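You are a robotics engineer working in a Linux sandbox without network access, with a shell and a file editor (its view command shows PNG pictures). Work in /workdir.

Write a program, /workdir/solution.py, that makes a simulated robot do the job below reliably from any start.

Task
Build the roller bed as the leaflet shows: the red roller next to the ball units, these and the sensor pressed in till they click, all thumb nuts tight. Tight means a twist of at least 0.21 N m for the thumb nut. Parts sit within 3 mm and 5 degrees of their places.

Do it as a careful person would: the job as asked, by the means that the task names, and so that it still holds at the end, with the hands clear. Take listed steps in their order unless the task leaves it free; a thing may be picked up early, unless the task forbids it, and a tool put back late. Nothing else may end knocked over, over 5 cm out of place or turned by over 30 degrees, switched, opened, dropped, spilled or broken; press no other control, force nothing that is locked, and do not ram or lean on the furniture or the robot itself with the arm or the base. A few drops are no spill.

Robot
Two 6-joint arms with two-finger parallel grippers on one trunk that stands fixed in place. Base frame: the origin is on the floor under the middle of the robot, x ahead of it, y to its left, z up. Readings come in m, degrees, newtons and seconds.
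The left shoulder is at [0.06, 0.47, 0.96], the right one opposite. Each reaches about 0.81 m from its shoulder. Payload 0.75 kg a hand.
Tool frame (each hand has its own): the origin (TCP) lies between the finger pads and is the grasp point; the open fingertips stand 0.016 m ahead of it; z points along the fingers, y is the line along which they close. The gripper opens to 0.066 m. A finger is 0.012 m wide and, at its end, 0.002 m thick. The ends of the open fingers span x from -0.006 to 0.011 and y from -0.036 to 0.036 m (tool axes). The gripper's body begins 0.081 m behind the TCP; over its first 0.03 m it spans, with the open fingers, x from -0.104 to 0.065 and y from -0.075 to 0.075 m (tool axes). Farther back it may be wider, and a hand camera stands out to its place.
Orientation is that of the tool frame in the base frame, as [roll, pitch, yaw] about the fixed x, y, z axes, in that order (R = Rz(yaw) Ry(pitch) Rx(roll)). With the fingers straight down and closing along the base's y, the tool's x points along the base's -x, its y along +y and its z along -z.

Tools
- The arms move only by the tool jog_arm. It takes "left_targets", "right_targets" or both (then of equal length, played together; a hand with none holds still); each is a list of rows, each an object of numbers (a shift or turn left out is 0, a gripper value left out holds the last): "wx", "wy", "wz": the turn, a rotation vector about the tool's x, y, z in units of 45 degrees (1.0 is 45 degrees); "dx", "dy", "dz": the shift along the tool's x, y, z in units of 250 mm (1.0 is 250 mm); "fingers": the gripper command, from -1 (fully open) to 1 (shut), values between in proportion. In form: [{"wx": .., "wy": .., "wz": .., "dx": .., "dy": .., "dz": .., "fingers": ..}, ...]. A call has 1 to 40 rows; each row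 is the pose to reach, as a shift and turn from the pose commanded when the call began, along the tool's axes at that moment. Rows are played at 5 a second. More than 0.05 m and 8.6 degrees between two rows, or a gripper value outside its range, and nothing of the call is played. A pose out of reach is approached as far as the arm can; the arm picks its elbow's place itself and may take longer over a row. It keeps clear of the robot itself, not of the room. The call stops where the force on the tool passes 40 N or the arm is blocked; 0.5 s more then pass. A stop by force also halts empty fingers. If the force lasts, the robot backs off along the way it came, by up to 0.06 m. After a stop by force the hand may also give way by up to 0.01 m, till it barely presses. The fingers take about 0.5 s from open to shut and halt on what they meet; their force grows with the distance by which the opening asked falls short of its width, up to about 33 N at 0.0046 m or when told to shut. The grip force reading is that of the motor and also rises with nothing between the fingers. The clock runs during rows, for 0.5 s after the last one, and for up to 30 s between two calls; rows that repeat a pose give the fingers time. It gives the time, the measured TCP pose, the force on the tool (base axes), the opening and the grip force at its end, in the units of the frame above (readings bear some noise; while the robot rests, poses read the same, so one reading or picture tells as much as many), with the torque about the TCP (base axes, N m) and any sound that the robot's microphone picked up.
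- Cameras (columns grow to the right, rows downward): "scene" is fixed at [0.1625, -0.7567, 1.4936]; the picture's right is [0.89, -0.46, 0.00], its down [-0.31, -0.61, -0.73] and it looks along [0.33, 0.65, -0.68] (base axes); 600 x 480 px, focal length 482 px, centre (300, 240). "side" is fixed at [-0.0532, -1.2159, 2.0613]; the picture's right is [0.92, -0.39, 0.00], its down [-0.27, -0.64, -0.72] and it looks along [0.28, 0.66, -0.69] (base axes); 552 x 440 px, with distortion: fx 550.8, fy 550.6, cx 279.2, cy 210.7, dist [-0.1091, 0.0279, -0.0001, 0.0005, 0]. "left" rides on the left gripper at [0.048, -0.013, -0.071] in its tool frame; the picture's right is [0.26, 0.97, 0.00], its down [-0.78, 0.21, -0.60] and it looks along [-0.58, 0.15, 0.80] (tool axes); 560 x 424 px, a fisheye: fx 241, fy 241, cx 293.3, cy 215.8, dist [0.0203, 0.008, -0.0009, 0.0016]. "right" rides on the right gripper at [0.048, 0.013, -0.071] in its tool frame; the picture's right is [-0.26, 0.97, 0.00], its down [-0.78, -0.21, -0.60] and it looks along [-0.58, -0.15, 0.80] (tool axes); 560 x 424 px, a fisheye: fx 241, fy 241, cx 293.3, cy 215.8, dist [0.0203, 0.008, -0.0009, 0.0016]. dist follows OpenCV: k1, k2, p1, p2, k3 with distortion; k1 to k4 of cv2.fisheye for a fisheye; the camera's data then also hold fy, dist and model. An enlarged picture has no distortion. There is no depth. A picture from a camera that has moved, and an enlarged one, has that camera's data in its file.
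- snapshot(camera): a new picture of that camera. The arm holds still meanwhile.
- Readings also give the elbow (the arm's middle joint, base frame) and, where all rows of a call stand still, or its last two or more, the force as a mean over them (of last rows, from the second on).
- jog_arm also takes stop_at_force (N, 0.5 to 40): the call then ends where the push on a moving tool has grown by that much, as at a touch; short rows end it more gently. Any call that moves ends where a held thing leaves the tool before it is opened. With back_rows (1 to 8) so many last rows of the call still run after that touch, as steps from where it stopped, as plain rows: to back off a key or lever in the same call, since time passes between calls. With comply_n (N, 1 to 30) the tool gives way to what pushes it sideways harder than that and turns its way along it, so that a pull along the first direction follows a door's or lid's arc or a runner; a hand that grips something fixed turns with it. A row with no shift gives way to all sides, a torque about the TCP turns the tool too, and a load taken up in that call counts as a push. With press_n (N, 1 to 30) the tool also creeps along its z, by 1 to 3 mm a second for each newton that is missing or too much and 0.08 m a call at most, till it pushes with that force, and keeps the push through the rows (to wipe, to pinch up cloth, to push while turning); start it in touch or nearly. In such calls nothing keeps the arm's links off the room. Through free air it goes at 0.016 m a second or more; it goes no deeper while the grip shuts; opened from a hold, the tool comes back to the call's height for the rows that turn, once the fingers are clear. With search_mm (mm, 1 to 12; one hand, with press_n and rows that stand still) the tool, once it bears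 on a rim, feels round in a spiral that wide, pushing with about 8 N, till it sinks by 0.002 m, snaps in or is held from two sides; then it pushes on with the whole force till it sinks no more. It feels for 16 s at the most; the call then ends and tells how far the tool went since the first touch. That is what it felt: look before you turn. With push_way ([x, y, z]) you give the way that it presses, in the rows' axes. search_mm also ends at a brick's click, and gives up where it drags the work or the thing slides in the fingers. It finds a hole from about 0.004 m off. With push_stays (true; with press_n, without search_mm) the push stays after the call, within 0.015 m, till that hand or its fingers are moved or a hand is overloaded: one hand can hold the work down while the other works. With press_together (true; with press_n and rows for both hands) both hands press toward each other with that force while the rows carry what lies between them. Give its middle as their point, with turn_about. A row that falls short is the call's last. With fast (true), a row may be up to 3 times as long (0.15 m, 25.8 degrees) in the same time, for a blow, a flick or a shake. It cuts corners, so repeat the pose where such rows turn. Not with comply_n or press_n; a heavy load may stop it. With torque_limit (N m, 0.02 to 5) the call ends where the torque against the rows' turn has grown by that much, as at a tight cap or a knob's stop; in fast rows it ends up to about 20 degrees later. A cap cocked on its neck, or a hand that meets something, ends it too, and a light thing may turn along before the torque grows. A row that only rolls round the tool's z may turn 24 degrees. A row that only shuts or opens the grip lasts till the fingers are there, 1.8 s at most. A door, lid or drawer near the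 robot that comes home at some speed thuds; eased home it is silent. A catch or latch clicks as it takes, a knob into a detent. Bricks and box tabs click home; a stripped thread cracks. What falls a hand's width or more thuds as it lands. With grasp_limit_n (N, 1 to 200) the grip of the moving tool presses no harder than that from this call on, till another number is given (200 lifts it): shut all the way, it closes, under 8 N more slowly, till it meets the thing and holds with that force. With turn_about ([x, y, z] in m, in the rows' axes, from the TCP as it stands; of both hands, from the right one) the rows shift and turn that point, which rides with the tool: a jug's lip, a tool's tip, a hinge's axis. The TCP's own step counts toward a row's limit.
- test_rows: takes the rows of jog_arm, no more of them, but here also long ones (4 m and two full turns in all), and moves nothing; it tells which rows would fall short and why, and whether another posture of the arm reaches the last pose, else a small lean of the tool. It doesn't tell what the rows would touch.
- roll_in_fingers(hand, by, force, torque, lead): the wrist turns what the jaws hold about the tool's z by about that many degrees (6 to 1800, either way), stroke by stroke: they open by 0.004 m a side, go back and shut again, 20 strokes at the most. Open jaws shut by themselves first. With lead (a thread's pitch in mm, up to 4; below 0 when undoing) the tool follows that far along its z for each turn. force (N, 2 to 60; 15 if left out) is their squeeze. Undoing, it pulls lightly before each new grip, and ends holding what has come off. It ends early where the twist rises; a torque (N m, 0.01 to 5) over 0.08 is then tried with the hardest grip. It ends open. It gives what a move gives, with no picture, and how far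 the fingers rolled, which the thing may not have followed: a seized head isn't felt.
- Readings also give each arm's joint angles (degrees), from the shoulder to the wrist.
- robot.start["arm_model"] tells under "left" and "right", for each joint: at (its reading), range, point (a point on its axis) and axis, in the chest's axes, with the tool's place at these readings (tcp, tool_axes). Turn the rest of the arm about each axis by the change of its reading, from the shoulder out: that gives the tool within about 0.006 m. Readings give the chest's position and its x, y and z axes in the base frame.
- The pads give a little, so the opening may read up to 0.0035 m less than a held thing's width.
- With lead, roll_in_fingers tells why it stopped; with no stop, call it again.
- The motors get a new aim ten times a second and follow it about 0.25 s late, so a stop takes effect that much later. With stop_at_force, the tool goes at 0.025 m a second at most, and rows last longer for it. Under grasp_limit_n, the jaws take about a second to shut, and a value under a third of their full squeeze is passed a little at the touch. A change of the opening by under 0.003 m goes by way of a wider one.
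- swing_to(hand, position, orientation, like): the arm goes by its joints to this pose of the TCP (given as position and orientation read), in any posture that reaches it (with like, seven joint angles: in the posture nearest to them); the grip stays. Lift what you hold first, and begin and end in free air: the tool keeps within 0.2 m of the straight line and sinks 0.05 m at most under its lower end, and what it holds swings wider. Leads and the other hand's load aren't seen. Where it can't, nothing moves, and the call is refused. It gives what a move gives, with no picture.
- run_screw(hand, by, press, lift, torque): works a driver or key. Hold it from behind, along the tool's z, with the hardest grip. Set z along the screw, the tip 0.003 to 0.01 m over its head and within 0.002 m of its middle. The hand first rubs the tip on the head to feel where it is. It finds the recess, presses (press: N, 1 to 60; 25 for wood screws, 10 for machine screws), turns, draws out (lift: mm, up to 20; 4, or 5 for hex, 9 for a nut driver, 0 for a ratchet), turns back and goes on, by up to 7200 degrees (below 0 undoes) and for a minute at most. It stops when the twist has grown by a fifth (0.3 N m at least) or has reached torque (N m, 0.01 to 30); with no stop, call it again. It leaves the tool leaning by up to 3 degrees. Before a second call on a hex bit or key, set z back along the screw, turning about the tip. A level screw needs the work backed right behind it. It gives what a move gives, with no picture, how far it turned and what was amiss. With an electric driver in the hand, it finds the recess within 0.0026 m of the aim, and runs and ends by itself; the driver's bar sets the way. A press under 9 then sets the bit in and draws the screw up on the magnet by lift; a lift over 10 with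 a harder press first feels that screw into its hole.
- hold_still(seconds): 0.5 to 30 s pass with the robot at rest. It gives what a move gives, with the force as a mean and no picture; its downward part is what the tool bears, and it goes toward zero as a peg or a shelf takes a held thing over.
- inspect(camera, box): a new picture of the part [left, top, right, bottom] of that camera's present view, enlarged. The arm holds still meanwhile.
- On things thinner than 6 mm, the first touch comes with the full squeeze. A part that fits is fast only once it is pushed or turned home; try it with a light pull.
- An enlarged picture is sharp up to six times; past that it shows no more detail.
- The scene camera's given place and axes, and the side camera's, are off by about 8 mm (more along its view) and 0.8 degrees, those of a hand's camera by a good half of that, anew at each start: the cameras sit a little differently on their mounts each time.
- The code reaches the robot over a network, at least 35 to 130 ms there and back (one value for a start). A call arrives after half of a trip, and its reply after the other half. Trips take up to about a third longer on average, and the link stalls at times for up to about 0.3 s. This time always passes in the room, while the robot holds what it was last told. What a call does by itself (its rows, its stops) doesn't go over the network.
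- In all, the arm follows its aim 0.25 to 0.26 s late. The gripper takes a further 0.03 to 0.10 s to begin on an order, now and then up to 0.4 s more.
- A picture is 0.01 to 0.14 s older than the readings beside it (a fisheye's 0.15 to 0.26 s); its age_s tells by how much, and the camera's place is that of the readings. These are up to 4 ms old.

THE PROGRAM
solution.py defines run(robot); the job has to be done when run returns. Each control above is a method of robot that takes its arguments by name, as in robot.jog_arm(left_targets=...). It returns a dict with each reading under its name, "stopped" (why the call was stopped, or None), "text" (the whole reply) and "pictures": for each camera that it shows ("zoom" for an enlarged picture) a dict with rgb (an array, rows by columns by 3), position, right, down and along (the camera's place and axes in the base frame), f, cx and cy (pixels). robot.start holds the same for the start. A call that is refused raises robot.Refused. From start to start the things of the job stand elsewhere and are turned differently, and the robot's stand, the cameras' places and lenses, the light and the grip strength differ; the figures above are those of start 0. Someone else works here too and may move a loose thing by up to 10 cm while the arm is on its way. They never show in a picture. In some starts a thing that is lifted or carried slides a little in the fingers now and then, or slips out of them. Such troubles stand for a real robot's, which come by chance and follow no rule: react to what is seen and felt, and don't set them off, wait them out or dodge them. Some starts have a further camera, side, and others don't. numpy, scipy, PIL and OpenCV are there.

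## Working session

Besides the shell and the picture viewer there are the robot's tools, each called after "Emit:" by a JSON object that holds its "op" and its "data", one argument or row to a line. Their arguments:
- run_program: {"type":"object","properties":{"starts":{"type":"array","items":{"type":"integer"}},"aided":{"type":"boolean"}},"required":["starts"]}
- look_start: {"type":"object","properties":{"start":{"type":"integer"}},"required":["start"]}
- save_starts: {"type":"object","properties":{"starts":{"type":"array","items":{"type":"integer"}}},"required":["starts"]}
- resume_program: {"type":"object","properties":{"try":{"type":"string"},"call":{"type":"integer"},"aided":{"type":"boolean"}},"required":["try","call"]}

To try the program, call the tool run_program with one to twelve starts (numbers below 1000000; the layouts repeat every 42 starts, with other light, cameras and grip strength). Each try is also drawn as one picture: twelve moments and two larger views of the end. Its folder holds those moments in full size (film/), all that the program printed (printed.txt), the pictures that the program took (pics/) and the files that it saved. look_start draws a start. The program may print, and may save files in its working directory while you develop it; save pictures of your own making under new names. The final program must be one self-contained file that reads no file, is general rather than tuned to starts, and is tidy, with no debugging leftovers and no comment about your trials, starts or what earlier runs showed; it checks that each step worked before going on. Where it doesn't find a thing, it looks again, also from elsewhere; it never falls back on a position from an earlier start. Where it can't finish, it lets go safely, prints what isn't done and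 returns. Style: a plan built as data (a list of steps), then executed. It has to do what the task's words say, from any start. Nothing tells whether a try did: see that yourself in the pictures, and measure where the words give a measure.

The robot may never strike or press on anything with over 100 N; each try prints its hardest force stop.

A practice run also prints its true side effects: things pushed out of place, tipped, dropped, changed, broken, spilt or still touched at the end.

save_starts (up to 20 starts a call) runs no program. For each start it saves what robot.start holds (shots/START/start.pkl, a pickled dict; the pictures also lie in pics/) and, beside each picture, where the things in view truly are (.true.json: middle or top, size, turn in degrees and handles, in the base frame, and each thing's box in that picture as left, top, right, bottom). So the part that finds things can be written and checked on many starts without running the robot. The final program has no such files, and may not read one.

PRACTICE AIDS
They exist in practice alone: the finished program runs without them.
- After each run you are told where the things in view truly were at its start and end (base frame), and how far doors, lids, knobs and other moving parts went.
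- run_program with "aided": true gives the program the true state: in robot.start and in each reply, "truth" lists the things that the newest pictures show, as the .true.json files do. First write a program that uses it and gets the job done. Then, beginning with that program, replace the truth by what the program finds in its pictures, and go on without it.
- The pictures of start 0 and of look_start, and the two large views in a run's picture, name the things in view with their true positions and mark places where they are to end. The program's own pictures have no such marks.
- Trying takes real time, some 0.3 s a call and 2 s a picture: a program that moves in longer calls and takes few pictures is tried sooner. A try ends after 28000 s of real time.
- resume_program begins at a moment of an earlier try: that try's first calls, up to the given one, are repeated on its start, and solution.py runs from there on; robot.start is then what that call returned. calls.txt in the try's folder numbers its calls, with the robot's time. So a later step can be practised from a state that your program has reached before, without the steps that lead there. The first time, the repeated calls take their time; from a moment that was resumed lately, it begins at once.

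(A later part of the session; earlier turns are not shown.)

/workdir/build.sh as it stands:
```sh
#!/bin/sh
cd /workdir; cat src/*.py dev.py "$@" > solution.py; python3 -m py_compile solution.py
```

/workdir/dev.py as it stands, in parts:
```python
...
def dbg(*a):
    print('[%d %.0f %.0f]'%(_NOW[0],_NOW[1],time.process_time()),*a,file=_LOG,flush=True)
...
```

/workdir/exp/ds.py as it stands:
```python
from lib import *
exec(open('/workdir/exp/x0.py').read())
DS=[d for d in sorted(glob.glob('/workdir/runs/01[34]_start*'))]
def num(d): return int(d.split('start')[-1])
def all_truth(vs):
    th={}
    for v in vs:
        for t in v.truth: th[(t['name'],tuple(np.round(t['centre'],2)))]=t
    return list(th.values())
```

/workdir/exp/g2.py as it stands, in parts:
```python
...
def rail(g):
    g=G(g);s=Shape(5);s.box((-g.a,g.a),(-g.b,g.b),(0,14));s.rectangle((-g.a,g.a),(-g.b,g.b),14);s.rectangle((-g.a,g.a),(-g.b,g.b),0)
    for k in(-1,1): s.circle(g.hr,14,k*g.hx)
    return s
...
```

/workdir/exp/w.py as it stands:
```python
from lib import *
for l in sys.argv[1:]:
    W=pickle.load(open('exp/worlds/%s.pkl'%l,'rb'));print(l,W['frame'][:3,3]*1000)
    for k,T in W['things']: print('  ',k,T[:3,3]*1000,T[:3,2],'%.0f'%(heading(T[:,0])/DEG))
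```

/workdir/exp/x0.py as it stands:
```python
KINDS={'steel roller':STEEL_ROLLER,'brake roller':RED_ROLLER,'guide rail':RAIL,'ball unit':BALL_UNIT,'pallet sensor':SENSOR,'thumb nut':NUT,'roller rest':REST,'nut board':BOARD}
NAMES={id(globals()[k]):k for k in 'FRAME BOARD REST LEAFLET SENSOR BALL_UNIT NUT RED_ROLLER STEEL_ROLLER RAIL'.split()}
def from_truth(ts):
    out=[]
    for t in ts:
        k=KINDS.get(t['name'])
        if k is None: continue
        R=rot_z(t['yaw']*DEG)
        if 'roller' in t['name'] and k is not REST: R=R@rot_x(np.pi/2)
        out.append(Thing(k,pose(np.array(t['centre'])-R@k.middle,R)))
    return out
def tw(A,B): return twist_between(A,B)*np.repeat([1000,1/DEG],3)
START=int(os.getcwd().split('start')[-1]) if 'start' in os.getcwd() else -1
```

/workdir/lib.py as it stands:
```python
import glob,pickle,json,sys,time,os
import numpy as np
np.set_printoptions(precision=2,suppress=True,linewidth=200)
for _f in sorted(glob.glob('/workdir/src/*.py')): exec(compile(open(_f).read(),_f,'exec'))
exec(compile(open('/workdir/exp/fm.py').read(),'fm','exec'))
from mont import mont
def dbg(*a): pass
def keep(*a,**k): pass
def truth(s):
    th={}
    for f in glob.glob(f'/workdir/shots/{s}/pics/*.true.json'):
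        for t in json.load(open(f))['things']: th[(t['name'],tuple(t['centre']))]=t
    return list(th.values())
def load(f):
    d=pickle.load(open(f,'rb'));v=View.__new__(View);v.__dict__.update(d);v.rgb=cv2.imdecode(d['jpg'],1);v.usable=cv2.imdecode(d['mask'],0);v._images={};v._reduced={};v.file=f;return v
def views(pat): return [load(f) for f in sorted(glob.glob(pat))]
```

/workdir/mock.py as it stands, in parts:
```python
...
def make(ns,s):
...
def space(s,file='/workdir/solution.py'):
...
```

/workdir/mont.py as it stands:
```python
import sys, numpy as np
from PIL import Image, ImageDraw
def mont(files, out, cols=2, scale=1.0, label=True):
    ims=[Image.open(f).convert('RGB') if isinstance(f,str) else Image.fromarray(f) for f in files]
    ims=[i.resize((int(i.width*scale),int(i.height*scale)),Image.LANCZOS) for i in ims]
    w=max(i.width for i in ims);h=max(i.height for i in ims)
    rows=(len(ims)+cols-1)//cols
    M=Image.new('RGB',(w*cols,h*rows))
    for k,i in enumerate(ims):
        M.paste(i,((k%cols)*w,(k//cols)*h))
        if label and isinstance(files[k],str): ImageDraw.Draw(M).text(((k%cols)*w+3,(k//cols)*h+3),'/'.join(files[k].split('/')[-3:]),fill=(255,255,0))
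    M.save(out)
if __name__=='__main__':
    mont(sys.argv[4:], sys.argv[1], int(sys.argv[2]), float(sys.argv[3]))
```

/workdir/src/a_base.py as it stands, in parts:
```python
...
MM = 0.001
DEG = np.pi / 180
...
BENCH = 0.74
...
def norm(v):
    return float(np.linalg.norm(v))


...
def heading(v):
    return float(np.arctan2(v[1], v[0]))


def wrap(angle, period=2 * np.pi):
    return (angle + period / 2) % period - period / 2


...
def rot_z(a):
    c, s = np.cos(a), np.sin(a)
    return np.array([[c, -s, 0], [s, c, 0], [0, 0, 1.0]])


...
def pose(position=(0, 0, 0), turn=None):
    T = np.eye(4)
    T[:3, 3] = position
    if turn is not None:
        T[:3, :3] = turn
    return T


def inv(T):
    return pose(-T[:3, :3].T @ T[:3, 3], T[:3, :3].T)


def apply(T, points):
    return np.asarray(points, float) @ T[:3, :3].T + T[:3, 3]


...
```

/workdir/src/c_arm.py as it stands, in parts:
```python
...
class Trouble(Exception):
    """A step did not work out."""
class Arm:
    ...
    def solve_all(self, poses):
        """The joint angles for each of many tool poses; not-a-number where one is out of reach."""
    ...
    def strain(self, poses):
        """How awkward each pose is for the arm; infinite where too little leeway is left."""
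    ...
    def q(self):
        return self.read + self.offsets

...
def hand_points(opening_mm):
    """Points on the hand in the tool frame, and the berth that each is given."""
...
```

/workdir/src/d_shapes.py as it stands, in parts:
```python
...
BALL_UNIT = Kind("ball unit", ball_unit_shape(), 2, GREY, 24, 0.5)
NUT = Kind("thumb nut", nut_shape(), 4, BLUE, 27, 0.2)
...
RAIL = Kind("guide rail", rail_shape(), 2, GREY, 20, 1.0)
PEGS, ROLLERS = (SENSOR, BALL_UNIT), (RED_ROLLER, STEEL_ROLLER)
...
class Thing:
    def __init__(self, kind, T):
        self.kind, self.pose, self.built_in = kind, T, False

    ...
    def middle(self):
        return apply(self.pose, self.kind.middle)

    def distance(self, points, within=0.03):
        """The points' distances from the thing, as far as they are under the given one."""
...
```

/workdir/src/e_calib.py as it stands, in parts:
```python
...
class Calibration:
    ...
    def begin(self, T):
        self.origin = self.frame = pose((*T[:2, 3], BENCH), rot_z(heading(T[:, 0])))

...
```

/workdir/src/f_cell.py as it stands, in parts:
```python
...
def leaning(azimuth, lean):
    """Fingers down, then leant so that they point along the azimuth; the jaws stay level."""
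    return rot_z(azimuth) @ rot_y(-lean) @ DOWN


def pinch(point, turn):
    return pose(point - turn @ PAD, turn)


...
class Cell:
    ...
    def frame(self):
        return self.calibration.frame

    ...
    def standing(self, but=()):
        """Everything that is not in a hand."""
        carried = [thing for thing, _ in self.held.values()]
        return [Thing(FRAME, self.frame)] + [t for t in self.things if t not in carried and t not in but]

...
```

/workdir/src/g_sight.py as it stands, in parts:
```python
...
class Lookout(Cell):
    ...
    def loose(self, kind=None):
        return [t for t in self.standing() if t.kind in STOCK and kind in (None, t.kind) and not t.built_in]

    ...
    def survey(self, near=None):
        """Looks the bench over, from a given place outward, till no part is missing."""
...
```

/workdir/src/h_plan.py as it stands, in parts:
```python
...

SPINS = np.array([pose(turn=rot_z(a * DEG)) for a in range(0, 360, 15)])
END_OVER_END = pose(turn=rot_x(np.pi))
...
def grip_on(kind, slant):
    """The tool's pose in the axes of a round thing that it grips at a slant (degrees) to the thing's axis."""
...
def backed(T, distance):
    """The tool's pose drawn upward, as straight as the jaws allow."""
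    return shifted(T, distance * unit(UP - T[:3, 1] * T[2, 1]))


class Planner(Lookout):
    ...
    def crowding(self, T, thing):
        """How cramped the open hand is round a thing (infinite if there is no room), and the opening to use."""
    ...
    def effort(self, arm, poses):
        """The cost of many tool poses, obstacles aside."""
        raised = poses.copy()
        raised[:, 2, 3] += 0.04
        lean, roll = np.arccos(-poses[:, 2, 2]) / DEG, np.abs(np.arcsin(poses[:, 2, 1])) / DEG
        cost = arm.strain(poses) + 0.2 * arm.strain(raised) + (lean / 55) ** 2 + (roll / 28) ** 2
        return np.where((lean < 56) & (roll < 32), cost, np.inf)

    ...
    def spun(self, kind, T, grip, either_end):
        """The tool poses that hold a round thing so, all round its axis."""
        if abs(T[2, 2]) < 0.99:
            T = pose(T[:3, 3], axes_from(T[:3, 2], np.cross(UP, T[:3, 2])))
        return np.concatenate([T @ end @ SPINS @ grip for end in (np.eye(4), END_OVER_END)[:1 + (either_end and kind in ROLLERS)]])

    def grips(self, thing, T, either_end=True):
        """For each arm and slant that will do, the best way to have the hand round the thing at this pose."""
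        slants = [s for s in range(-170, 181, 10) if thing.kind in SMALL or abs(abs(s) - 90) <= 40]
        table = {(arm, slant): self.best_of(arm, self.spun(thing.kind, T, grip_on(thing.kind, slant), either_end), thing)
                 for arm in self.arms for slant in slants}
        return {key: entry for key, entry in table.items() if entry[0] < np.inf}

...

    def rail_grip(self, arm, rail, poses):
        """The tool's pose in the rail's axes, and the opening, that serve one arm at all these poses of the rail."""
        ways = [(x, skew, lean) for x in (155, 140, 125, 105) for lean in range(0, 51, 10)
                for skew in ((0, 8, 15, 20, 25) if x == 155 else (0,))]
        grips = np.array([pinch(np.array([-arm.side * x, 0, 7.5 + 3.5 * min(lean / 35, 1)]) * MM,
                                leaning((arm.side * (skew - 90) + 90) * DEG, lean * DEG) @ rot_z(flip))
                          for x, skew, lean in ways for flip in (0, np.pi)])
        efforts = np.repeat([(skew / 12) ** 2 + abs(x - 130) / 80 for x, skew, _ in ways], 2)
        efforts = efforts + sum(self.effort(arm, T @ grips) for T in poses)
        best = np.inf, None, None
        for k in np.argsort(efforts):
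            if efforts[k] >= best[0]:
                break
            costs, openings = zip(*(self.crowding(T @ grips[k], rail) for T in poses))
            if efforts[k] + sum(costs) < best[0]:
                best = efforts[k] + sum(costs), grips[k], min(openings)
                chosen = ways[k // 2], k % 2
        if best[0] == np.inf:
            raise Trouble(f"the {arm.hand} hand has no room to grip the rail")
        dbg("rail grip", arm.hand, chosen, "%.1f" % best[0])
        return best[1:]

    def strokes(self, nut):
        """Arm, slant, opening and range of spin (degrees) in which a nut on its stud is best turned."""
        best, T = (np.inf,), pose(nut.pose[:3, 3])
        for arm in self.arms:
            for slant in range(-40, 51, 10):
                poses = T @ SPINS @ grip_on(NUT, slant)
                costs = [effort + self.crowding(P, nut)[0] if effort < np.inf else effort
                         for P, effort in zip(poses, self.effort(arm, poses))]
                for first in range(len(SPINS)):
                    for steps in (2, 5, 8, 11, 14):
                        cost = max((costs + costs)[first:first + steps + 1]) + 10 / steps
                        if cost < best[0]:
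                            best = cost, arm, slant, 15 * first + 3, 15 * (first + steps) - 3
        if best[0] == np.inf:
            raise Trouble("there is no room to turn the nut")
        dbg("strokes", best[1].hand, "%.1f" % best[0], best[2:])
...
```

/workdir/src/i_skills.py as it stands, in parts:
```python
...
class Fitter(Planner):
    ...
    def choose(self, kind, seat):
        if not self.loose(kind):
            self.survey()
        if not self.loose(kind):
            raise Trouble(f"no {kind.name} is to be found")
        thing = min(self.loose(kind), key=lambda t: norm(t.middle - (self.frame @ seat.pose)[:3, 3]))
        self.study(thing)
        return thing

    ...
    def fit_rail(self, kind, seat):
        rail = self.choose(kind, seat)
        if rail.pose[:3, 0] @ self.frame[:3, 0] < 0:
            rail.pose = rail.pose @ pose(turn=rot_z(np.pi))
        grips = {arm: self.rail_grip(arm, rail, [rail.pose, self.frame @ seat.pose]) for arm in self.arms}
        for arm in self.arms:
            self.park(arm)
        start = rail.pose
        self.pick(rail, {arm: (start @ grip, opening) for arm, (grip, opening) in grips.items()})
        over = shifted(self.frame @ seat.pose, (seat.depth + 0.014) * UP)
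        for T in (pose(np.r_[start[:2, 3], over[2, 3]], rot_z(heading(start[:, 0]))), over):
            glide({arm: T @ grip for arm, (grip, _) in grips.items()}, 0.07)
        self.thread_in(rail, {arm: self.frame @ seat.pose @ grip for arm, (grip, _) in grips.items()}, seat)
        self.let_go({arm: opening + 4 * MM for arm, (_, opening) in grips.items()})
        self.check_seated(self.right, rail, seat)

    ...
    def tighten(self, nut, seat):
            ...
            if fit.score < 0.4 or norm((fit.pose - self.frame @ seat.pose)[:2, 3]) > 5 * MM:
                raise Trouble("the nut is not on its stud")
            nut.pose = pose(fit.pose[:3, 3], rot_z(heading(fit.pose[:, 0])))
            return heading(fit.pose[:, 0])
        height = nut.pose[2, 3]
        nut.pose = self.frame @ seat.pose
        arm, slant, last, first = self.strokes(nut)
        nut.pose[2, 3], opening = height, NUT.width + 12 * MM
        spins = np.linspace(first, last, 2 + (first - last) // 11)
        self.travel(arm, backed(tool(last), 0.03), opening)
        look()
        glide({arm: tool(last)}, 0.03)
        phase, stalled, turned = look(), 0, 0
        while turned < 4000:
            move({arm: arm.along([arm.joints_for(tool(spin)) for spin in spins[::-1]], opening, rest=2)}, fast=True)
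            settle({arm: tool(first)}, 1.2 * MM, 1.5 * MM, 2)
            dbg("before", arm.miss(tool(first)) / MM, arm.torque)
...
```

```bash
cd /workdir && ./py exp/w.py 1 12 14 | grep -E "^[0-9]|LEAF|RAIL|BALL|BOARD"; for s in 1 12 14; do echo == $s; grep -E "TROUBLE" tmp/mock_start$s/log.txt | uniq -f3; done; for s in 1 2 3 4 6 7 8 9 10 12 13 14 17 19; do echo -n "$s: "; grep -E "strokes" tmp/mock_start$s/log.txt | cut -d' ' -f5- | tr '\n' ';'; echo; done
```

```text
1 [576.2  -28.41 737.48]
   LEAFLET [777.79  61.98 739.25] [0. 0. 1.] -6
   RAIL [450.04  24.04 740.  ] [-0. -0.  1.] 95
   RAIL [375.64  31.76 740.  ] [-0.  0.  1.] 91
   BOARD [ 503.71 -371.26  740.  ] [-0.  0.  1.] -88
   BALL_UNIT [ 539.68 -427.56  746.  ] [ 0. -0.  1.] -0
   BALL_UNIT [ 735.4  -211.45  740.  ] [-0.  0.  1.] 0
12 [479.69  22.29 739.7 ]
   LEAFLET [643.03 -30.2  743.37] [-0. -0.  1.] -1
   RAIL [360.94  39.77 740.  ] [-0. -0.  1.] 95
   RAIL [294.3   0.8 740. ] [ 0. -0.  1.] 93
   BOARD [ 426.03 -283.03  740.  ] [-0.  0.  1.] -82
   BALL_UNIT [ 579.53 -224.5   742.82] [-0.27 -0.23  0.94] -120
   BALL_UNIT [ 583.01 -450.66  740.  ] [-0. -0.  1.] -0
14 [578.15  24.04 740.07]
   LEAFLET [777.21  93.81 746.1 ] [-0. -0.  1.] 19
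   RAIL [386.64 -38.08 740.  ] [0. 0. 1.] 89
   RAIL [466.21  28.77 740.  ] [-0.  0.  1.] 88
   BOARD [ 626.11 -318.15  740.  ] [-0. -0.  1.] -102
   BALL_UNIT [ 669.28 -268.15  746.  ] [-0. -0.  1.] -0
   BALL_UNIT [ 601.89 -450.86  761.76] [-0.16 -0.77 -0.62] 82
== 1
[72 127 3] TROUBLE there is no room to grip the ball unit
== 12
[110 196 39] TROUBLE the right hand finds no free way
[293 486 46] TROUBLE the right hand has no room to grip the rail
[312 502 54] TROUBLE there is no room to grip the thumb nut
== 14
[307 505 93] TROUBLE the left hand has no room to grip the rail
[328 526 96] TROUBLE there is no room to grip the thumb nut
1: left 6.0 (30, 318, 342);right 3.1 (30, 348, 417);left 1.2 (0, 228, 432);right 1.2 (0, 273, 477);
2: left 3.3 (30, 288, 357);right 1.2 (0, 273, 477);left 1.3 (0, 228, 432);right 1.2 (0, 273, 477);
3: left 1.2 (0, 243, 447);right 2.6 (30, 348, 462);left 1.2 (0, 228, 432);right 1.3 (0, 288, 492);
4: left 2.2 (30, 273, 387);right 2.8 (30, 3, 72);left 1.2 (0, 243, 447);right 1.3 (0, 273, 477);
6: left 3.2 (30, 303, 372);right 3.8 (40, 3, 72);left 1.2 (0, 243, 447);right 1.3 (0, 273, 477);
7: left 1.3 (0, 243, 447);right 1.3 (0, 273, 477);left 1.3 (0, 228, 432);right 1.2 (0, 288, 492);
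8: left 2.0 (20, 273, 387);right 1.2 (0, 273, 477);left 1.3 (0, 228, 432);right 1.2 (0, 288, 492);
9: left 2.6 (30, 258, 372);right 1.2 (0, 273, 477);left 1.3 (0, 228, 432);right 1.2 (0, 273, 477);
10: left 6.6 (40, 318, 342);right 2.7 (20, 348, 417);left 2.0 (20, 258, 372);right 1.2 (0, 273, 477);
12: right 1.9 (20, 333, 447);left 1.1 (0, 213, 417);right 1.2 (0, 303, 507);
13: left 1.9 (20, 258, 372);right 1.2 (0, 273, 477);left 1.3 (0, 228, 432);right 1.3 (0, 288, 492);
14: right 5.9 (30, 18, 42);right 1.1 (0, 288, 492);
17: left 3.5 (30, 288, 357);right 1.8 (10, 333, 447);left 1.3 (0, 228, 432);right 1.2 (0, 273, 477);
19: left 2.7 (20, 288, 357);right 1.2 (0, 273, 477);left 1.3 (0, 228, 432);right 1.3 (0, 273, 477);
```

```bash
cd /workdir && cat > exp/pl.py <<'E'
import sys,mock,numpy as np,pickle
np.set_printoptions(precision=1,suppress=True,linewidth=220)
def setup(s):
    ns=mock.space(s);r=mock.make(ns,s);f=ns['Fitter'](ns['Spy'](r));f.calibration.begin(ns['MOCK_FRAME']);f.things=[ns['Thing'](ns['BACKDROP'],ns['pose'](f.frame[:3,3]))];f.survey();globals().update(ns);return f
def who(f,T,thing,gap=3.5):
    p,b=hand_points(round(thing.kind.width*1000+2*gap));out=[]
    for TT in (T,backed(T,0.02)):
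        P=apply(TT,p)
        for t in f.standing([thing]):
            d=t.distance(P)-b;out.append((round(d.min()*1000,1),t.kind.name,tuple(int(v) for v in p[d.argmin()]*1000)))
        d=P[:,2]-BENCH-b;out.append((round(d.min()*1000,1),'bench',tuple(int(v) for v in p[d.argmin()]*1000)))
    return min(out)
E
cat > exp/p1.py <<'E'
exec(open('exp/pl.py').read())
f=setup(1);t=[t for t in f.things if t.kind is BALL_UNIT][1];arm=f.right
for slant in (-50,-40,40,45,50,55):
    P=f.spun(t.kind,t.pose,grip_on(t.kind,slant),False);e=f.effort(arm,P);q=arm.solve_all(P)/DEG
    for k in range(24):
        if not np.isnan(q[k,0]): print(slant,k*15,q[k],'%.1f %.1f'%(arm.strain(P)[k],e[k]),who(f,P[k],t))
f=setup(14);t=[t for t in f.things if t.kind is NUT][1];arm=f.left;t.pose=f.frame@pose((-.15,.072,.065));print(t.pose[:3,3]*1000,heading(f.frame[:,0])/DEG)
for slant in (-50,-40,-30,-20,20,30,40,50):
    P=f.spun(t.kind,t.pose,grip_on(t.kind,slant),False);e=f.effort(arm,P);q=arm.solve_all(P)/DEG
    for k in range(24):
        if e[k]<9: print(slant,k*15,q[k],'%.1f %.1f'%(arm.strain(P)[k],e[k]),who(f,P[k],t))
E
./py exp/p1.py 2>&1 | grep -v -i warn; grep -E "STEP|leg|TROUBLE" tmp/mock_start14/log.txt | head -24;  grep -E "STEP|leg|TROUBLE" tmp/mock_start12/log.txt | head -14
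```

```text
-50 180 [  26.86   67.59   47.31  -49.54   27.06 -115.74] 1.0 2.0 (np.float64(-10.0), 'frame', (-92, -22, -100))
-50 195 [  22.7    64.23   54.41  -27.12   13.   -148.52] inf inf (np.float64(-3.5), 'frame', (-26, -40, -54))
-50 210 [ 18.29  64.6   53.63  36.32  15.22 137.07] inf inf (np.float64(-2.2), 'bench', (-115, -22, -100))
-40 195 [  22.36   68.26   40.48   -8.98   31.81 -166.7 ] inf inf (np.float64(4.2), 'frame', (-30, -56, -81))
45 15 [ 22.46  66.5   45.6  -13.2   23.71  17.41] 0.9 1.7 (np.float64(-0.5), 'frame', (25, 56, -81))
45 30 [ 18.65  66.91  44.75  19.13  25.14 -25.52] 0.8 1.6 (np.float64(8.9), 'frame', (24, 40, -46))
50 0 [ 26.64  68.12  44.99 -46.81  28.11  61.08] 0.9 1.8 (np.float64(-5.8), 'frame', (40, 27, -66))
50 15 [ 22.63  64.67  52.22 -23.87  14.56  28.1 ] inf inf (np.float64(-0.0), 'frame', (28, 40, -54))
50 30 [ 18.39  65.05  51.43  32.63  16.61 -39.05] inf inf (np.float64(7.8), 'frame', (24, 40, -46))
55 0 [ 27.17  67.12  50.14 -64.79  24.41  79.07] 1.1 2.3 (np.float64(-14.3), 'frame', (65, 27, -79))
55 30 [ 18.15  64.21  56.35  62.85  10.9  -69.29] inf inf (np.float64(7.6), 'frame', (24, 40, -46))
55 45 [ 13.91  68.37  47.5   63.59  28.19 -79.69] 0.9 2.1 (np.float64(11.4), 'bench', (65, 27, -66))
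[648.47 174.83 805.  ] -89.36271766905577
-50 195 [-14.06  57.57  55.67 -56.47  52.96 -89.31] 0.4 1.4 (np.float64(14.4), 'frame', (-1, -17, 16))
-50 210 [-16.9   50.41  70.27 -62.91  35.52 -91.67] 0.6 1.6 (np.float64(14.4), 'frame', (-1, 17, 16))
-50 270 [-35.04  48.6   73.96  65.16  29.49  93.23] 0.9 1.9 (np.float64(2.5), 'frame', (-92, 0, -100))
-50 285 [-38.33  54.53  61.85  58.77  46.42  89.86] 0.5 1.4 (np.float64(12.1), 'frame', (-115, 22, -100))
-50 300 [-40.34  64.93  40.73  52.71  65.55  89.68] 0.6 1.6 (np.float64(12.1), 'frame', (-115, -22, -100))
-40 195 [ -16.29   58.51   48.39  -40.71   56.77 -103.89] 0.4 1.0 (np.float64(14.5), 'frame', (-1, 17, 16))
-40 210 [ -18.71   51.54   62.29  -39.74   40.91 -114.52] 0.5 1.1 (np.float64(14.5), 'frame', (-1, -17, 16))
-40 225 [ -22.02   47.63   70.08  -31.31   28.05 -134.3 ] 1.0 1.7 (np.float64(14.5), 'frame', (-1, 17, 16))
-40 255 [-29.88  46.8   71.72  24.5   24.5  145.46] 1.4 2.2 (np.float64(14.5), 'frame', (-1, 17, 16))
-40 270 [-33.45  49.83  65.71  37.96  35.84 120.29] 0.6 1.2 (np.float64(14.5), 'frame', (-1, 17, 16))
-40 285 [-36.22  55.52  54.36  40.82  50.66 107.01] 0.4 1.0 (np.float64(14.5), 'frame', (-1, 17, 16))
-40 300 [-38.    66.21  32.96  39.78  69.32 100.66] 1.1 1.9 (np.float64(14.5), 'frame', (-1, 17, 16))
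-30 195 [ -18.76   62.6    36.05  -26.89   65.83 -116.6 ] 0.9 1.4 (np.float64(14.6), 'frame', (-1, -17, 16))
-30 210 [ -20.68   55.36   50.39  -23.25   52.36 -130.56] 0.4 0.8 (np.float64(14.6), 'frame', (-1, -17, 16))
-30 225 [ -23.2    51.62   57.76  -15.25   43.35 -150.25] 0.8 1.3 (np.float64(14.6), 'frame', (-1, -17, 16))
-30 255 [-29.05  50.85  59.26  11.09  41.24 158.83] 1.2 1.7 (np.float64(14.6), 'frame', (-1, -17, 16))
-30 270 [-31.74  53.7   53.67  20.92  48.59 137.04] 0.5 0.9 (np.float64(14.6), 'frame', (-1, -17, 16))
-30 285 [-33.9   59.36  42.48  25.97  60.31 121.  ] 0.5 1.0 (np.float64(14.6), 'frame', (-1, -17, 16))
-20 225 [ -24.37   59.89   38.38   -7.54   63.05 -157.69] 1.4 1.9 (np.float64(14.6), 'frame', (3, 17, 16))
-20 255 [-28.23  59.06  40.02   5.35  61.56 164.39] 1.7 2.2 (np.float64(14.6), 'frame', (3, -17, 16))
20 60 [-26.32  61.1   35.49  -1.16  63.44   3.38] 0.5 0.9 (np.float64(14.6), 'frame', (3, 17, 16))
30 30 [-21.09  56.59  47.21 -22.51  54.    48.04] 0.2 0.6 (np.float64(14.6), 'frame', (8, 17, 16))
30 45 [-23.44  52.84  54.58 -14.58  45.18  28.71] 0.1 0.5 (np.float64(14.6), 'frame', (8, -17, 16))
30 60 [-26.13  51.42  57.36  -2.45  41.28   4.64] 0.0 0.3 (np.float64(14.6), 'frame', (8, -17, 16))
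30 75 [-28.88  52.08  56.08  10.56  43.13 -20.39] 0.1 0.4 (np.float64(14.6), 'frame', (8, 17, 16))
30 90 [-31.39  54.92  50.5   20.16  50.29 -41.65] 0.2 0.5 (np.float64(14.6), 'frame', (8, -17, 16))
30 105 [-33.41  60.69  39.11  25.33  61.95 -57.49] 0.5 1.0 (np.float64(14.6), 'frame', (8, -17, 16))
40 15 [-16.78  59.03  46.39 -39.99  57.6   74.54] 0.4 1.0 (np.float64(14.5), 'frame', (8, 17, 16))
40 30 [-19.11  52.07  60.23 -38.48  41.88  63.58] 0.3 0.9 (np.float64(14.5), 'frame', (8, 17, 16))
40 45 [-22.26  48.2   67.9  -29.59  29.33  43.61] 0.6 1.2 (np.float64(14.5), 'frame', (8, -17, 16))
40 60 [-25.95  46.69  70.89  -5.73  22.57   7.91] 0.8 1.5 (np.float64(14.5), 'frame', (8, -17, 16))
40 75 [-29.71  47.39  69.5   22.9   25.93 -32.68] 0.8 1.4 (np.float64(14.5), 'frame', (8, -17, 16))
40 90 [-33.1   50.37  63.6   36.48  36.9  -57.7 ] 0.4 1.0 (np.float64(14.5), 'frame', (8, -17, 16))
40 105 [-35.75  56.03  52.37  39.92  51.51 -71.32] 0.3 0.9 (np.float64(14.5), 'frame', (8, -17, 16))
50 15 [-14.5   57.57  54.46 -55.72  53.3   89.16] 0.4 1.4 (np.float64(14.4), 'frame', (8, 17, 16))
50 30 [-17.25  50.46  68.89 -61.25  35.87  86.06] 0.6 1.5 (np.float64(14.4), 'frame', (8, -17, 16))
50 90 [-34.73  48.67  72.52  62.95  29.86 -84.04] 0.8 1.8 (np.float64(14.4), 'frame', (8, -17, 16))
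50 105 [-37.92  54.55  60.58  57.76  46.77 -88.4 ] 0.5 1.4 (np.float64(14.4), 'frame', (8, -17, 16))
50 120 [-39.89  64.94  39.55  52.29  65.92 -89.01] 0.7 1.7 (np.float64(14.4), 'frame', (8, 17, 16))
[40 82 35] STEP press in the sensor
[44 91 36] leg sensor right 20 cost 0.7+1.1 then 0.0 [140.   0.  24.] [0. 0. 1.]
[69 130 36] STEP press in the far ball unit
[74 137 37] leg ball unit right -20 cost 0.2+1.3 then 0.0 [140.  36.  24.] [0. 0. 1.]
[99 181 37] STEP press in the near ball unit
[102 185 39] leg ball unit right -10 cost 0.1+1.0 then 0.0 [140. -36.  24.] [0. 0. 1.]
[110 196 39] TROUBLE the right hand finds no free way
[116 204 40] leg ball unit right 10 cost 0.1+1.0 then 0.0 [140. -36.  24.] [0. 0. 1.]
[141 240 40] STEP lay in roller 1
[145 249 41] leg steel roller left -100 cost 0.3+0.4 then 0.0 [-279.96 -190.06   16.  ] [0.71 0.71 0.  ]
[161 274 42] leg red roller left -120 cost 2.0+1.6 then 0.0 [84.  0. 38.] [ 0. -1.  0.]
[185 318 42] STEP lay in roller 2
[188 322 43] leg steel roller left -100 cost 0.2+1.1 then 0.0 [32.  0. 38.] [ 0. -1.  0.]
[212 366 43] STEP lay in roller 3
```

```bash
cd /workdir && grep -E "STEP|leg|TROUBLE" tmp/mock_start12/log.txt | head -0; ./py mock.py 14 2>&1 | grep -v -i -E "warn|lean"; grep -E "STEP|leg|TROUBLE" tmp/mock_start14/log.txt | head -30; cat > exp/p2.py <<'E'
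exec(open('exp/pl.py').read())
f=setup(14);t=[t for t in f.things if t.kind is RAIL][1];arm=f.left
if t.pose[:3,0]@f.frame[:3,0]<0: t.pose=t.pose@pose(turn=rot_z(np.pi))
f.things=[u for u in f.things if u.kind not in ROLLERS]
G=f.frame@pose((0,.072,.045))
for x,skew in [(155,s) for s in (0,8,15,20,25)]+[(125,0)]:
  for lean in (20,30,40,50):
    for flip in (0,np.pi):
        g=pinch(np.array([-arm.side * x, 0, 7.5 + 3.5 * min(lean / 35, 1)]) * MM,leaning((arm.side * (skew - 90) + 90) * DEG, lean * DEG) @ rot_z(flip))
        P=np.array([t.pose@g,G@g]);e=f.effort(arm,P)
        if e[1]<9: print(x,skew,lean,flip>0,e,arm.solve_all(P)[0]/DEG,who(f,P[0],t),who(f,P[1],t))
E
./py exp/p2.py 2>&1 | grep -v -i warn | sed 's/np.float64//g'
```

```text
not done: put on the far guide rail
not done: put on the near guide rail
not done: tighten the far left thumb nut
not done: tighten the near left thumb nut
14 ok time 736 calls 290 pics 152
[40 78 2] STEP press in the sensor
[44 86 3] leg sensor right 20 cost 0.9+0.9 then 0.0 [140.   0.  24.] [0. 0. 1.]
[69 121 3] STEP press in the far ball unit
[72 124 3] leg ball unit right 20 cost 0.9+1.5 then 0.0 [140.  36.  24.] [0. 0. 1.]
[98 160 3] STEP press in the near ball unit
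[103 168 6] leg ball unit right -110 cost 0.8+0.7 then 6.7 [ 364.45 -114.06   12.  ] [ 1.   -0.01  0.  ]
[121 199 7] leg ball unit right 50 cost 1.3+2.9 then 0.0 [140. -36.  24.] [0. 0. 1.]
[146 244 7] STEP lay in roller 1
[150 252 8] leg red roller left -110 cost 2.2+2.6 then 5.6 [32.  0. 38.] [ 0. -1.  0.]
[175 303 9] leg red roller right 120 cost 1.3+1.7 then 0.0 [84.  0. 38.] [ 0. -1.  0.]
[198 335 9] STEP lay in roller 2
[202 343 10] leg steel roller left -110 cost 1.2+2.6 then 0.0 [32.  0. 38.] [ 0. -1.  0.]
[226 386 10] STEP lay in roller 3
[229 389 10] leg steel roller left -70 cost 0.9+1.2 then 0.0 [-20.   0.  38.] [ 0. -1.  0.]
[252 424 11] STEP lay in roller 4
[255 428 11] leg steel roller left -80 cost 0.3+0.9 then 0.0 [-72.   0.  38.] [ 0. -1.  0.]
[278 462 11] STEP lay in roller 5
[281 466 11] leg steel roller left -80 cost 0.5+0.8 then 0.0 [-124.    0.   38.] [ 0. -1.  0.]
[304 502 12] STEP put on the far guide rail
[307 505 12] TROUBLE the left hand has no room to grip the rail
[310 506 12] TROUBLE the left hand has no room to grip the rail
[313 508 13] TROUBLE the left hand has no room to grip the rail
[313 508 13] STEP put on the near guide rail
[316 509 14] TROUBLE the left hand has no room to grip the rail
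[319 511 15] TROUBLE the left hand has no room to grip the rail
[322 513 16] TROUBLE the left hand has no room to grip the rail
[322 513 16] STEP tighten the far left thumb nut
[328 526 18] no leg 14 8
[328 526 18] TROUBLE there is no room to grip the thumb nut
[334 537 20] no leg 14 8
155 8 40 False [1.26 1.44] [-21.13  40.21 101.25 -66.58  38.55 117.2 ] ((-3.6), 'frame', (-10, 26, -11)) ((5.6), 'frame', (8, 13, 16))
155 8 40 True [1.11 1.37] [-20.43  40.63 101.8  -67.36  38.57 -61.1 ] ((-2.6), 'frame', (13, -24, -5)) ((5.6), 'frame', (-1, -13, 16))
155 8 50 False [1.67 1.44] [-17.85  42.83 103.35 -81.87  45.03 134.  ] ((-2.2), 'frame', (-8, 24, -5)) ((5.5), 'frame', (8, 13, 16))
155 8 50 True [1.36 1.4 ] [-17.23  43.54 103.59 -82.34  45.24 -44.6 ] ((-10.7), 'bench', (-115, 22, -100)) ((5.5), 'frame', (-1, -13, 16))
155 15 30 False [1.13 1.33] [-25.61  37.87 100.46 -48.75  31.29  91.53] ((-5.1), 'frame', (-10, 26, -11)) ((5.2), 'frame', (8, 13, 16))
155 15 30 True [1.15 1.21] [-24.92  37.9  101.49 -50.06  30.94 -86.34] ((-2.3), 'frame', (13, -24, -5)) ((5.2), 'frame', (-1, -13, 16))
155 15 40 False [1.48 0.98] [-22.28  38.62 104.9  -73.37  33.18 117.59] ((-2.1), 'frame', (-8, 24, -5)) ((5.5), 'frame', (8, 13, 16))
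155 15 40 True [1.32 1.04] [-21.62  39.   105.61 -74.6   33.26 -60.3 ] ((-0.8), 'frame', (-1, -13, 16)) ((5.5), 'frame', (-1, -13, 16))
155 15 50 False [1.81 1.37] [-19.15  41.09 107.74 -91.45  40.43 137.5 ] ((-1.0), 'frame', (8, 13, 16)) ((5.4), 'frame', (8, 13, 16))
155 15 50 True [1.42 1.36] [-18.55  41.78 108.11 -92.18  40.77 -40.86] ((-10.7), 'bench', (-115, 22, -100)) ((5.4), 'frame', (-1, -13, 16))
155 20 30 False [1.33 0.87] [-26.41  37.04 102.25 -50.01  27.76  87.96] ((-2.8), 'frame', (-10, 26, -11)) ((5.1), 'frame', (8, 13, 16))
155 20 30 True [1.37 0.9 ] [-25.77  37.03 103.4  -51.71  27.37 -89.57] ((-1.7), 'frame', (13, -24, -5)) ((5.1), 'frame', (-1, -13, 16))
155 20 40 False [1.7  0.95] [-23.3   37.62 107.23 -78.99  29.45 118.45] ((-0.9), 'frame', (-8, 24, -5)) ((5.3), 'frame', (8, 13, 16))
155 20 40 True [1.53 1.04] [-22.67  37.97 108.05 -80.62  29.59 -59.08] ((-0.8), 'frame', (-1, -13, 16)) ((5.3), 'frame', (-1, -13, 16))
155 20 50 False [1.99 1.38] [-20.33  40.   110.55 -99.27  37.48 140.7 ] ((-1.0), 'frame', (8, 13, 16)) ((5.3), 'frame', (8, 13, 16))
155 20 50 True [1.52 1.38] [ -19.76   40.69  111.02 -100.19   37.95  -37.51] ((-10.7), 'bench', (-115, 22, -100)) ((5.3), 'frame', (-1, -13, 16))
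155 25 30 False [1.56 0.66] [-27.31  36.31 103.85 -50.9   24.27  83.94] ((-2.0), 'frame', (-8, 24, -5)) ((5.0), 'frame', (8, 13, 16))
155 25 30 True [1.65 0.8 ] [-26.73  36.26 105.1  -53.08  23.82 -93.17] ((-1.0), 'frame', (-1, -13, 16)) ((5.0), 'frame', (-1, -13, 16))
155 25 40 False [1.98 0.94] [-24.47  36.73 109.32 -85.43  25.82 119.98] ((-0.8), 'frame', (8, 13, 16)) ((5.2), 'frame', (8, 13, 16))
155 25 40 True [1.8  1.06] [-23.89  37.05 110.23 -87.54  26.06 -57.13] ((-0.8), 'frame', (-1, -13, 16)) ((5.2), 'frame', (-1, -13, 16))
155 25 50 False [2.25 1.42] [ -21.72   39.04  113.08 -107.96   34.87  144.51] ((-1.0), 'frame', (8, 13, 16)) ((5.1), 'frame', (8, 13, 16))
155 25 50 True [1.66 1.43] [ -21.19   39.73  113.63 -109.04   35.5   -33.59] ((-10.7), 'bench', (-115, 22, -100)) ((5.1), 'frame', (-1, -13, 16))
```

```bash
cd /workdir && cat > exp/p3.py <<'E'
exec(open('exp/ds.py').read())
for s in range(20):
    tr=truth(s);fr=[t for t in tr if 'frame' in t['name']][0]
    F=pose((*fr['centre'][:2],BENCH),rot_z(wrap(fr['yaw']*DEG+np.pi/2,np.pi)-np.pi/2))
    out=[]
    for t in from_truth(tr):
        if t.kind is RAIL:
            e=apply(inv(F)@t.pose,[(-.165,0,0),(.165,0,0)])*1000;e=e[np.argsort(e[:,0])]
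            out.append('x %4.0f..%4.0f gap %4.0f %4.0f'%(e[0,0],e[1,0],-e[0,1]-105,-e[1,1]-105))
    print(s,np.round(F[:2,3]*1000),'%.0f'%(heading(F[:,0])/DEG),' | '.join(out), [(np.round(t['centre'],3),round(t['yaw'])) for t in tr if 'leaf' in t['name']])
E
./py exp/p3.py
```

```text
Traceback (most recent call last):
  File "/workdir/exp/p3.py", line 3, in <module>
    tr=truth(s);fr=[t for t in tr if 'frame' in t['name']][0]
                   ~~~~~~~~~~~~~~~~~~~~~~~~~~~~~~~~~~~~~~~^^^
IndexError: list index out of range
```

```bash
cd /workdir && ./py -c "
from lib import *
for t in truth(0): print(t)
" 2>&1 | cut -c1-230 | awk '!s[$2 $3]++' | head -14; cat py; cat exp/fm.py | head -30
```

```text
{'name': 'steel roller', 'centre': [0.46, 0.42, 0.761], 'size': [0.031, 0.152, 0.031], 'yaw': -75.0, 'tilt': 0, 'foot_top_z': [0.745, 0.776], 'box': [420, 192, 445, 232]}
{'name': 'brake roller', 'centre': [0.485, 0.323, 0.761], 'size': [0.031, 0.152, 0.031], 'yaw': -75.0, 'tilt': 0, 'foot_top_z': [0.745, 0.776], 'box': [361, 190, 395, 262]}
{'name': 'guide rail', 'centre': [0.385, -0.053, 0.747], 'size': [0.33, 0.02, 0.014], 'yaw': -94.0, 'tilt': 0, 'foot_top_z': [0.74, 0.754], 'box': [51, 52, 271, 172]}
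{'name': 'ball unit', 'centre': [0.617, -0.34, 0.76], 'size': [0.024, 0.024, 0.029], 'yaw': -90.0, 'tilt': 0, 'foot_top_z': [0.745, 0.775]}
{'name': 'pallet sensor', 'centre': [0.616, -0.4, 0.758], 'size': [0.018, 0.018, 0.026], 'yaw': -90.0, 'tilt': 0, 'foot_top_z': [0.745, 0.771], 'box': [23, 204, 29, 212]}
{'name': 'thumb nut', 'centre': [0.436, -0.266, 0.749], 'size': [0.028, 0.028, 0.017], 'yaw': 23.0, 'tilt': 0, 'foot_top_z': [0.74, 0.757], 'box': [40, 123, 60, 146]}
{'name': 'roller rest', 'centre': [0.485, 0.323, 0.745], 'size': [0.245, 0.13, 0.011], 'yaw': -75.0, 'tilt': 0, 'foot_top_z': [0.74, 0.751], 'box': [303, 190, 442, 252]}
#!/bin/sh
PYTHONPATH=/workdir:$PYTHONPATH exec python3 "$@"
G0=dict(sx=150,sy=72,wx=170,wi=61,wo=83,wz=45,s0=84,pitch=52,sw=4.5,ch=1.7,chz=1.8,sz=34,hx=140,hy=36,hr=9.2,sr=6.1,bz=34,bx0=112,bx1=168,by=61,px0=-180,px1=180,py=95,pz=6,stud=27,studr=2.7)
def frame_shape_g(g=G0):
    g=type('G',(),g); s=Shape(5)
    s.box((g.px0,g.px1),(-g.py,g.py),(0,g.pz)); s.rectangle((g.px0,g.px1),(-g.py,g.py),g.pz)
    s.box((g.bx0,g.bx1),(-g.by,g.by),(g.pz,g.bz))
    for x in (g.bx0,g.bx1):
        for z in (g.pz,g.bz): s.lines((x,-g.by,z),(x,g.by,z))
    for y,r in ((-g.hy,g.hr),(0,g.sr),(g.hy,g.hr)): s.circle(r,g.bz,g.hx,y)
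    slots=[g.s0-g.pitch*k for k in range(5)][::-1]
    ends=[-g.wx]+[x+k*g.sw for x in slots for k in(-1,1)]+[g.wx]
    for side in(-1,1):
        ys=(side*g.wi,side*g.wo)
        s.box((-g.wx,g.wx),ys,(g.pz,g.sz))
        for x in slots:
            for y in ys: s.lines((x-g.sw,y,g.sz),(x+g.sw,y,g.sz))
            for k in(-1,1): s.lines((x+k*g.sw,ys[0],g.sz),(x+k*g.sw,ys[1],g.sz))
        for y in ys:
            for x in(-g.wx,g.wx): s.lines((x,y,g.pz),(x,y,g.sz))
        s.rectangle((-g.wx,g.wx),ys,g.pz)
        for a,b in zip(ends[::2],ends[1::2]):
            s.box((a,b),ys,(g.sz-1,g.wz-g.chz)); s.box((a+g.ch,b-g.ch),ys,(g.sz,g.wz))
            s.rectangle((a+g.ch,b-g.ch),ys,g.wz)
            for x in(a,b): s.lines((x,ys[0],g.sz),(x,ys[0],g.wz-g.chz),(x,ys[1],g.wz-g.chz),(x,ys[1],g.sz))
        for x in(-g.sx,g.sx):
            s.cylinder(g.studr,g.wz,g.wz+g.stud,x,side*g.sy); s.circle(g.studr-0.5,g.wz+g.stud,x,side*g.sy)
    return s
def draw(view,items,scale=2,box=None):
    im=cv2.resize(view.rgb,None,fx=scale,fy=scale,interpolation=cv2.INTER_CUBIC)
    cols=[(255,0,0),(255,255,0),(255,0,255),(0,255,255)]
    for k,(shape,T) in enumerate(items):
```

```bash
cd /workdir && cat > exp/p3.py <<'E'
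exec(open('exp/ds.py').read())
for s in (1,2,3,4,6,7,8,9,10,12,13,14,17,19):
    W=pickle.load(open('exp/worlds/%s.pkl'%s,'rb'));F=W['frame'];out=[]
    for k,T in W['things']:
        if k=='RAIL':
            e=apply(inv(F)@T,[(-.165,0,0),(.165,0,0)])*1000;e=e[np.argsort(e[:,0])]
            out.append('gap %4.0f %4.0f x %4.0f..%4.0f'%(-e[0,1]-105,-e[1,1]-105,e[0,0],e[1,0]))
        if k=='LEAFLET': L=apply(inv(F)@T,[(0,.21,0),(0,-.21,0)])[:,:2].ravel()*1000
    print(s,np.round(F[:2,3]*1000),'%.0f'%(heading(F[:,0])/DEG),' | '.join(sorted(out)),L.round())
E
./py exp/p3.py
```

```text
1 [576. -28.] -90 gap   36    7 x -216.. 112 | gap   99   92 x -224.. 105 [-300.  224.  118.  179.]
2 [ 470. -128.] -90 gap   10   43 x  -80.. 249 | gap   83   87 x -146.. 184 [-225.  185.  192.  133.]
3 [477.  66.] -90 gap   -5   72 x -205.. 115 | gap  112  109 x -180.. 150 [-97. 149. 322. 127.]
4 [524.  18.] -90 gap    4   11 x -184.. 146 | gap   86  109 x -217.. 112 [-191.  268.  220.  184.]
6 [575.  22.] -90 gap   25   40 x -172.. 158 | gap   90   80 x   38.. 368 [-162.  165.  257.  184.]
7 [426. -31.] -90 gap   22   51 x -117.. 211 | gap  112   98 x  -61.. 268 [-350.  145.   70.  149.]
8 [476. -31.] -90 gap   44   17 x -165.. 164 | gap  105   96 x -333..  -3 [-240.  228.  180.  228.]
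9 [470. -77.] -90 gap   23   33 x -171.. 158 | gap  114   69 x -199.. 128 [-300.  199.  120.  211.]
10 [574. -86.] -91 gap   41   42 x -183.. 147 | gap   89   90 x -155.. 175 [-349.  186.   66.  120.]
12 [480.  22.] -90 gap   27    1 x -182.. 147 | gap   89   71 x -143.. 186 [-158.  168.  262.  159.]
13 [467. -32.] -90 gap   38   18 x -166.. 164 | gap   75  116 x -218.. 110 [-265.  136.  155.  124.]
14 [578.  24.] -89 gap   -1   14 x -171.. 159 | gap   82   92 x -105.. 225 [-267.  134.  132.  266.]
17 [526. -79.] -90 gap   46   51 x -152.. 178 | gap  105   90 x  -40.. 289 [-340.  244.   77.  194.]
19 [472. -80.] -90 gap   21   68 x -158.. 168 | gap  108  107 x -190.. 140 [-176.  168.  244.  148.]
```

```bash
cd /workdir && python3 - <<'E'
p='src/h_plan.py';s=open(p).read()
s=s.replace("""SPINS = np.array([pose(turn=rot_z(a * DEG)) for a in range(0, 360, 15)])""","""SPIN_STEP = 7.5
SPINS = np.array([pose(turn=rot_z(a * DEG)) for a in np.arange(0, 360, SPIN_STEP)])""")
s=s.replace("""        lean, roll = np.arccos(-poses[:, 2, 2]) / DEG, np.abs(np.arcsin(poses[:, 2, 1])) / DEG
""","""        lean, roll = np.arccos(-0.999999 * poses[:, 2, 2]) / DEG, np.abs(np.arcsin(0.999999 * poses[:, 2, 1])) / DEG
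""")
s=s.replace("range(-170, 181, 10) if thing","range(-175, 181, 5) if thing")
old=s[s.index("    def rail_grip("):]
new='''    def rail_grip(self, arm, rail, poses):
        """Cost, tool pose in the rail's axes and opening of a grip that serves one arm at all these poses."""
        ways = [(x, skew, lean, shallow, flip) for x in (155, 140, 125, 105) for lean in range(0, 51, 5)
                for skew in ((0, 8, 15, 20, 25) if x == 155 else (0,)) for shallow in (0, 2.6) for flip in (0, np.pi)]
        grips = np.array([pinch(np.array([-arm.side * x, 0, 8.5 + 2.5 * min(lean / 35, 1) + shallow]) * MM,
                                leaning((arm.side * (skew - 90) + 90) * DEG, lean * DEG) @ rot_z(flip))
                          for x, skew, lean, shallow, flip in ways])
        efforts = np.array([(skew / 12) ** 2 + abs(x - 130) / 80 + shallow for x, skew, _, shallow, _ in ways])
        efforts += sum(self.effort(arm, T @ grips) for T in poses)
        best = np.inf, None, None
        for k in np.argsort(efforts):
            if efforts[k] >= best[0]:
                break
            costs, openings = zip(*(self.crowding(T @ grips[k], rail) for T in poses))
            if efforts[k] + sum(costs) < best[0]:
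                best = efforts[k] + sum(costs), grips[k], min(openings)
                dbg("rail grip", arm.hand, ways[k], "%.1f" % best[0])
        return best

    def strokes(self, nut):
        """Arm, slant and range of spin (degrees) in which a nut on its stud is best turned."""
        best, T = (np.inf,), pose(nut.pose[:3, 3])
        for arm in self.arms:
            for slant in range(-40, 51, 5):
                poses = T @ SPINS @ grip_on(NUT, slant)
                costs = [effort + self.crowding(P, nut)[0] if effort < np.inf else effort
                         for P, effort in zip(poses, self.effort(arm, poses))]
                for first in range(len(SPINS)):
                    for steps in (3, 9, 15, 21, 27):
                        cost = max((costs + costs)[first:first + steps + 1]) + 25 / steps
                        if cost < best[0]:
                            best = cost, arm, slant, SPIN_STEP * first, SPIN_STEP * (first + steps)
        if best[0] == np.inf:
            raise Trouble("there is no room to turn the nut")
        dbg("strokes", best[1].hand, "%.1f" % best[0], best[2:])
        return best[1:]
'''
s=s.replace(old,new)
open(p,'w').write(s)
p='src/i_skills.py';s=open(p).read()
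s=s.replace("2 + (first - last) // 11)","2 + int(first - last) // 11)")
s=s.replace("""        thing = min(self.loose(kind), key=lambda t: norm(t.middle - (self.frame @ seat.pose)[:3, 3]))
""","""        goal = (self.frame @ seat.pose)[:3, 3]
        thing = min(self.loose(kind), key=lambda t: t.tries + (t.middle[0] if kind is RAIL else norm(t.middle - goal)))
        thing.tries += 1
""")
s=s.replace("""        grips = {arm: self.rail_grip(arm, rail, [rail.pose, self.frame @ seat.pose]) for arm in self.arms}
""","""        grips = {arm: self.rail_grip(arm, rail, [rail.pose, self.frame @ seat.pose])[1:] for arm in self.arms}
        if any(grip is None for grip, _ in grips.values()):
            raise Trouble("there is no room to grip the rail")
""")
open(p,'w').write(s)
p='src/d_shapes.py';s=open(p).read()
s=s.replace("self.kind, self.pose, self.built_in = kind, T, False","self.kind, self.pose, self.built_in, self.tries = kind, T, False, 0")
open(p,'w').write(s)
E
./build.sh exp/x0.py; (./py mock.py 1 2 3 4 6 7 8 & ./py mock.py 9 10 12 13 14 17 19; wait); grep TROUBLE tmp/mock_start*/log.txt; tail -qn1 tmp/mock_start*/log.txt | cut -c1-20 | tr '\n' ' '
```

```text
1 ok time 941 calls 379 pics 173
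2 ok time 951 calls 371 pics 168
3 ok time 870 calls 356 pics 167
4 ok time 887 calls 345 pics 164
6 ok time 925 calls 373 pics 174
7 ok time 941 calls 366 pics 170
8 ok time 868 calls 347 pics 162
9 ok time 966 calls 371 pics 171
10 ok time 1018 calls 410 pics 188
not done: put on the near guide rail
12 ok time 896 calls 352 pics 166
13 ok time 888 calls 347 pics 163
14 ok time 986 calls 392 pics 183
17 ok time 1059 calls 408 pics 187
19 ok time 937 calls 367 pics 170
tmp/mock_start12/log.txt:[313 523 100] TROUBLE there is no room to grip the rail
tmp/mock_start12/log.txt:[316 525 103] TROUBLE there is no room to grip the rail
tmp/mock_start12/log.txt:[319 526 106] TROUBLE there is no room to grip the rail
tmp/mock_start14/log.txt:[309 512 180] TROUBLE there is no room to grip the rail
tmp/mock_start9/log.txt:[495 870 35] TROUBLE a pose is out of the right arm's reach
[552 941 32] seated? [598 1018 77] seated [92 169 4] TRUTH [] [518 896 125] seated [510 888 165] seated [575 986 198] seated [40 79 6] calibrated [40 83 4] calibrated [595 1059 242] seate [537 937 270] seated [539 951 80] seated? [523 870 124] seated [509 887 161] seated [96 181 3] TRUTH [] [97 206 3] TRUTH [] [547 925 189] seated [536 941 227] seated [509 868 258] seated [542 966 38] seated? 
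```

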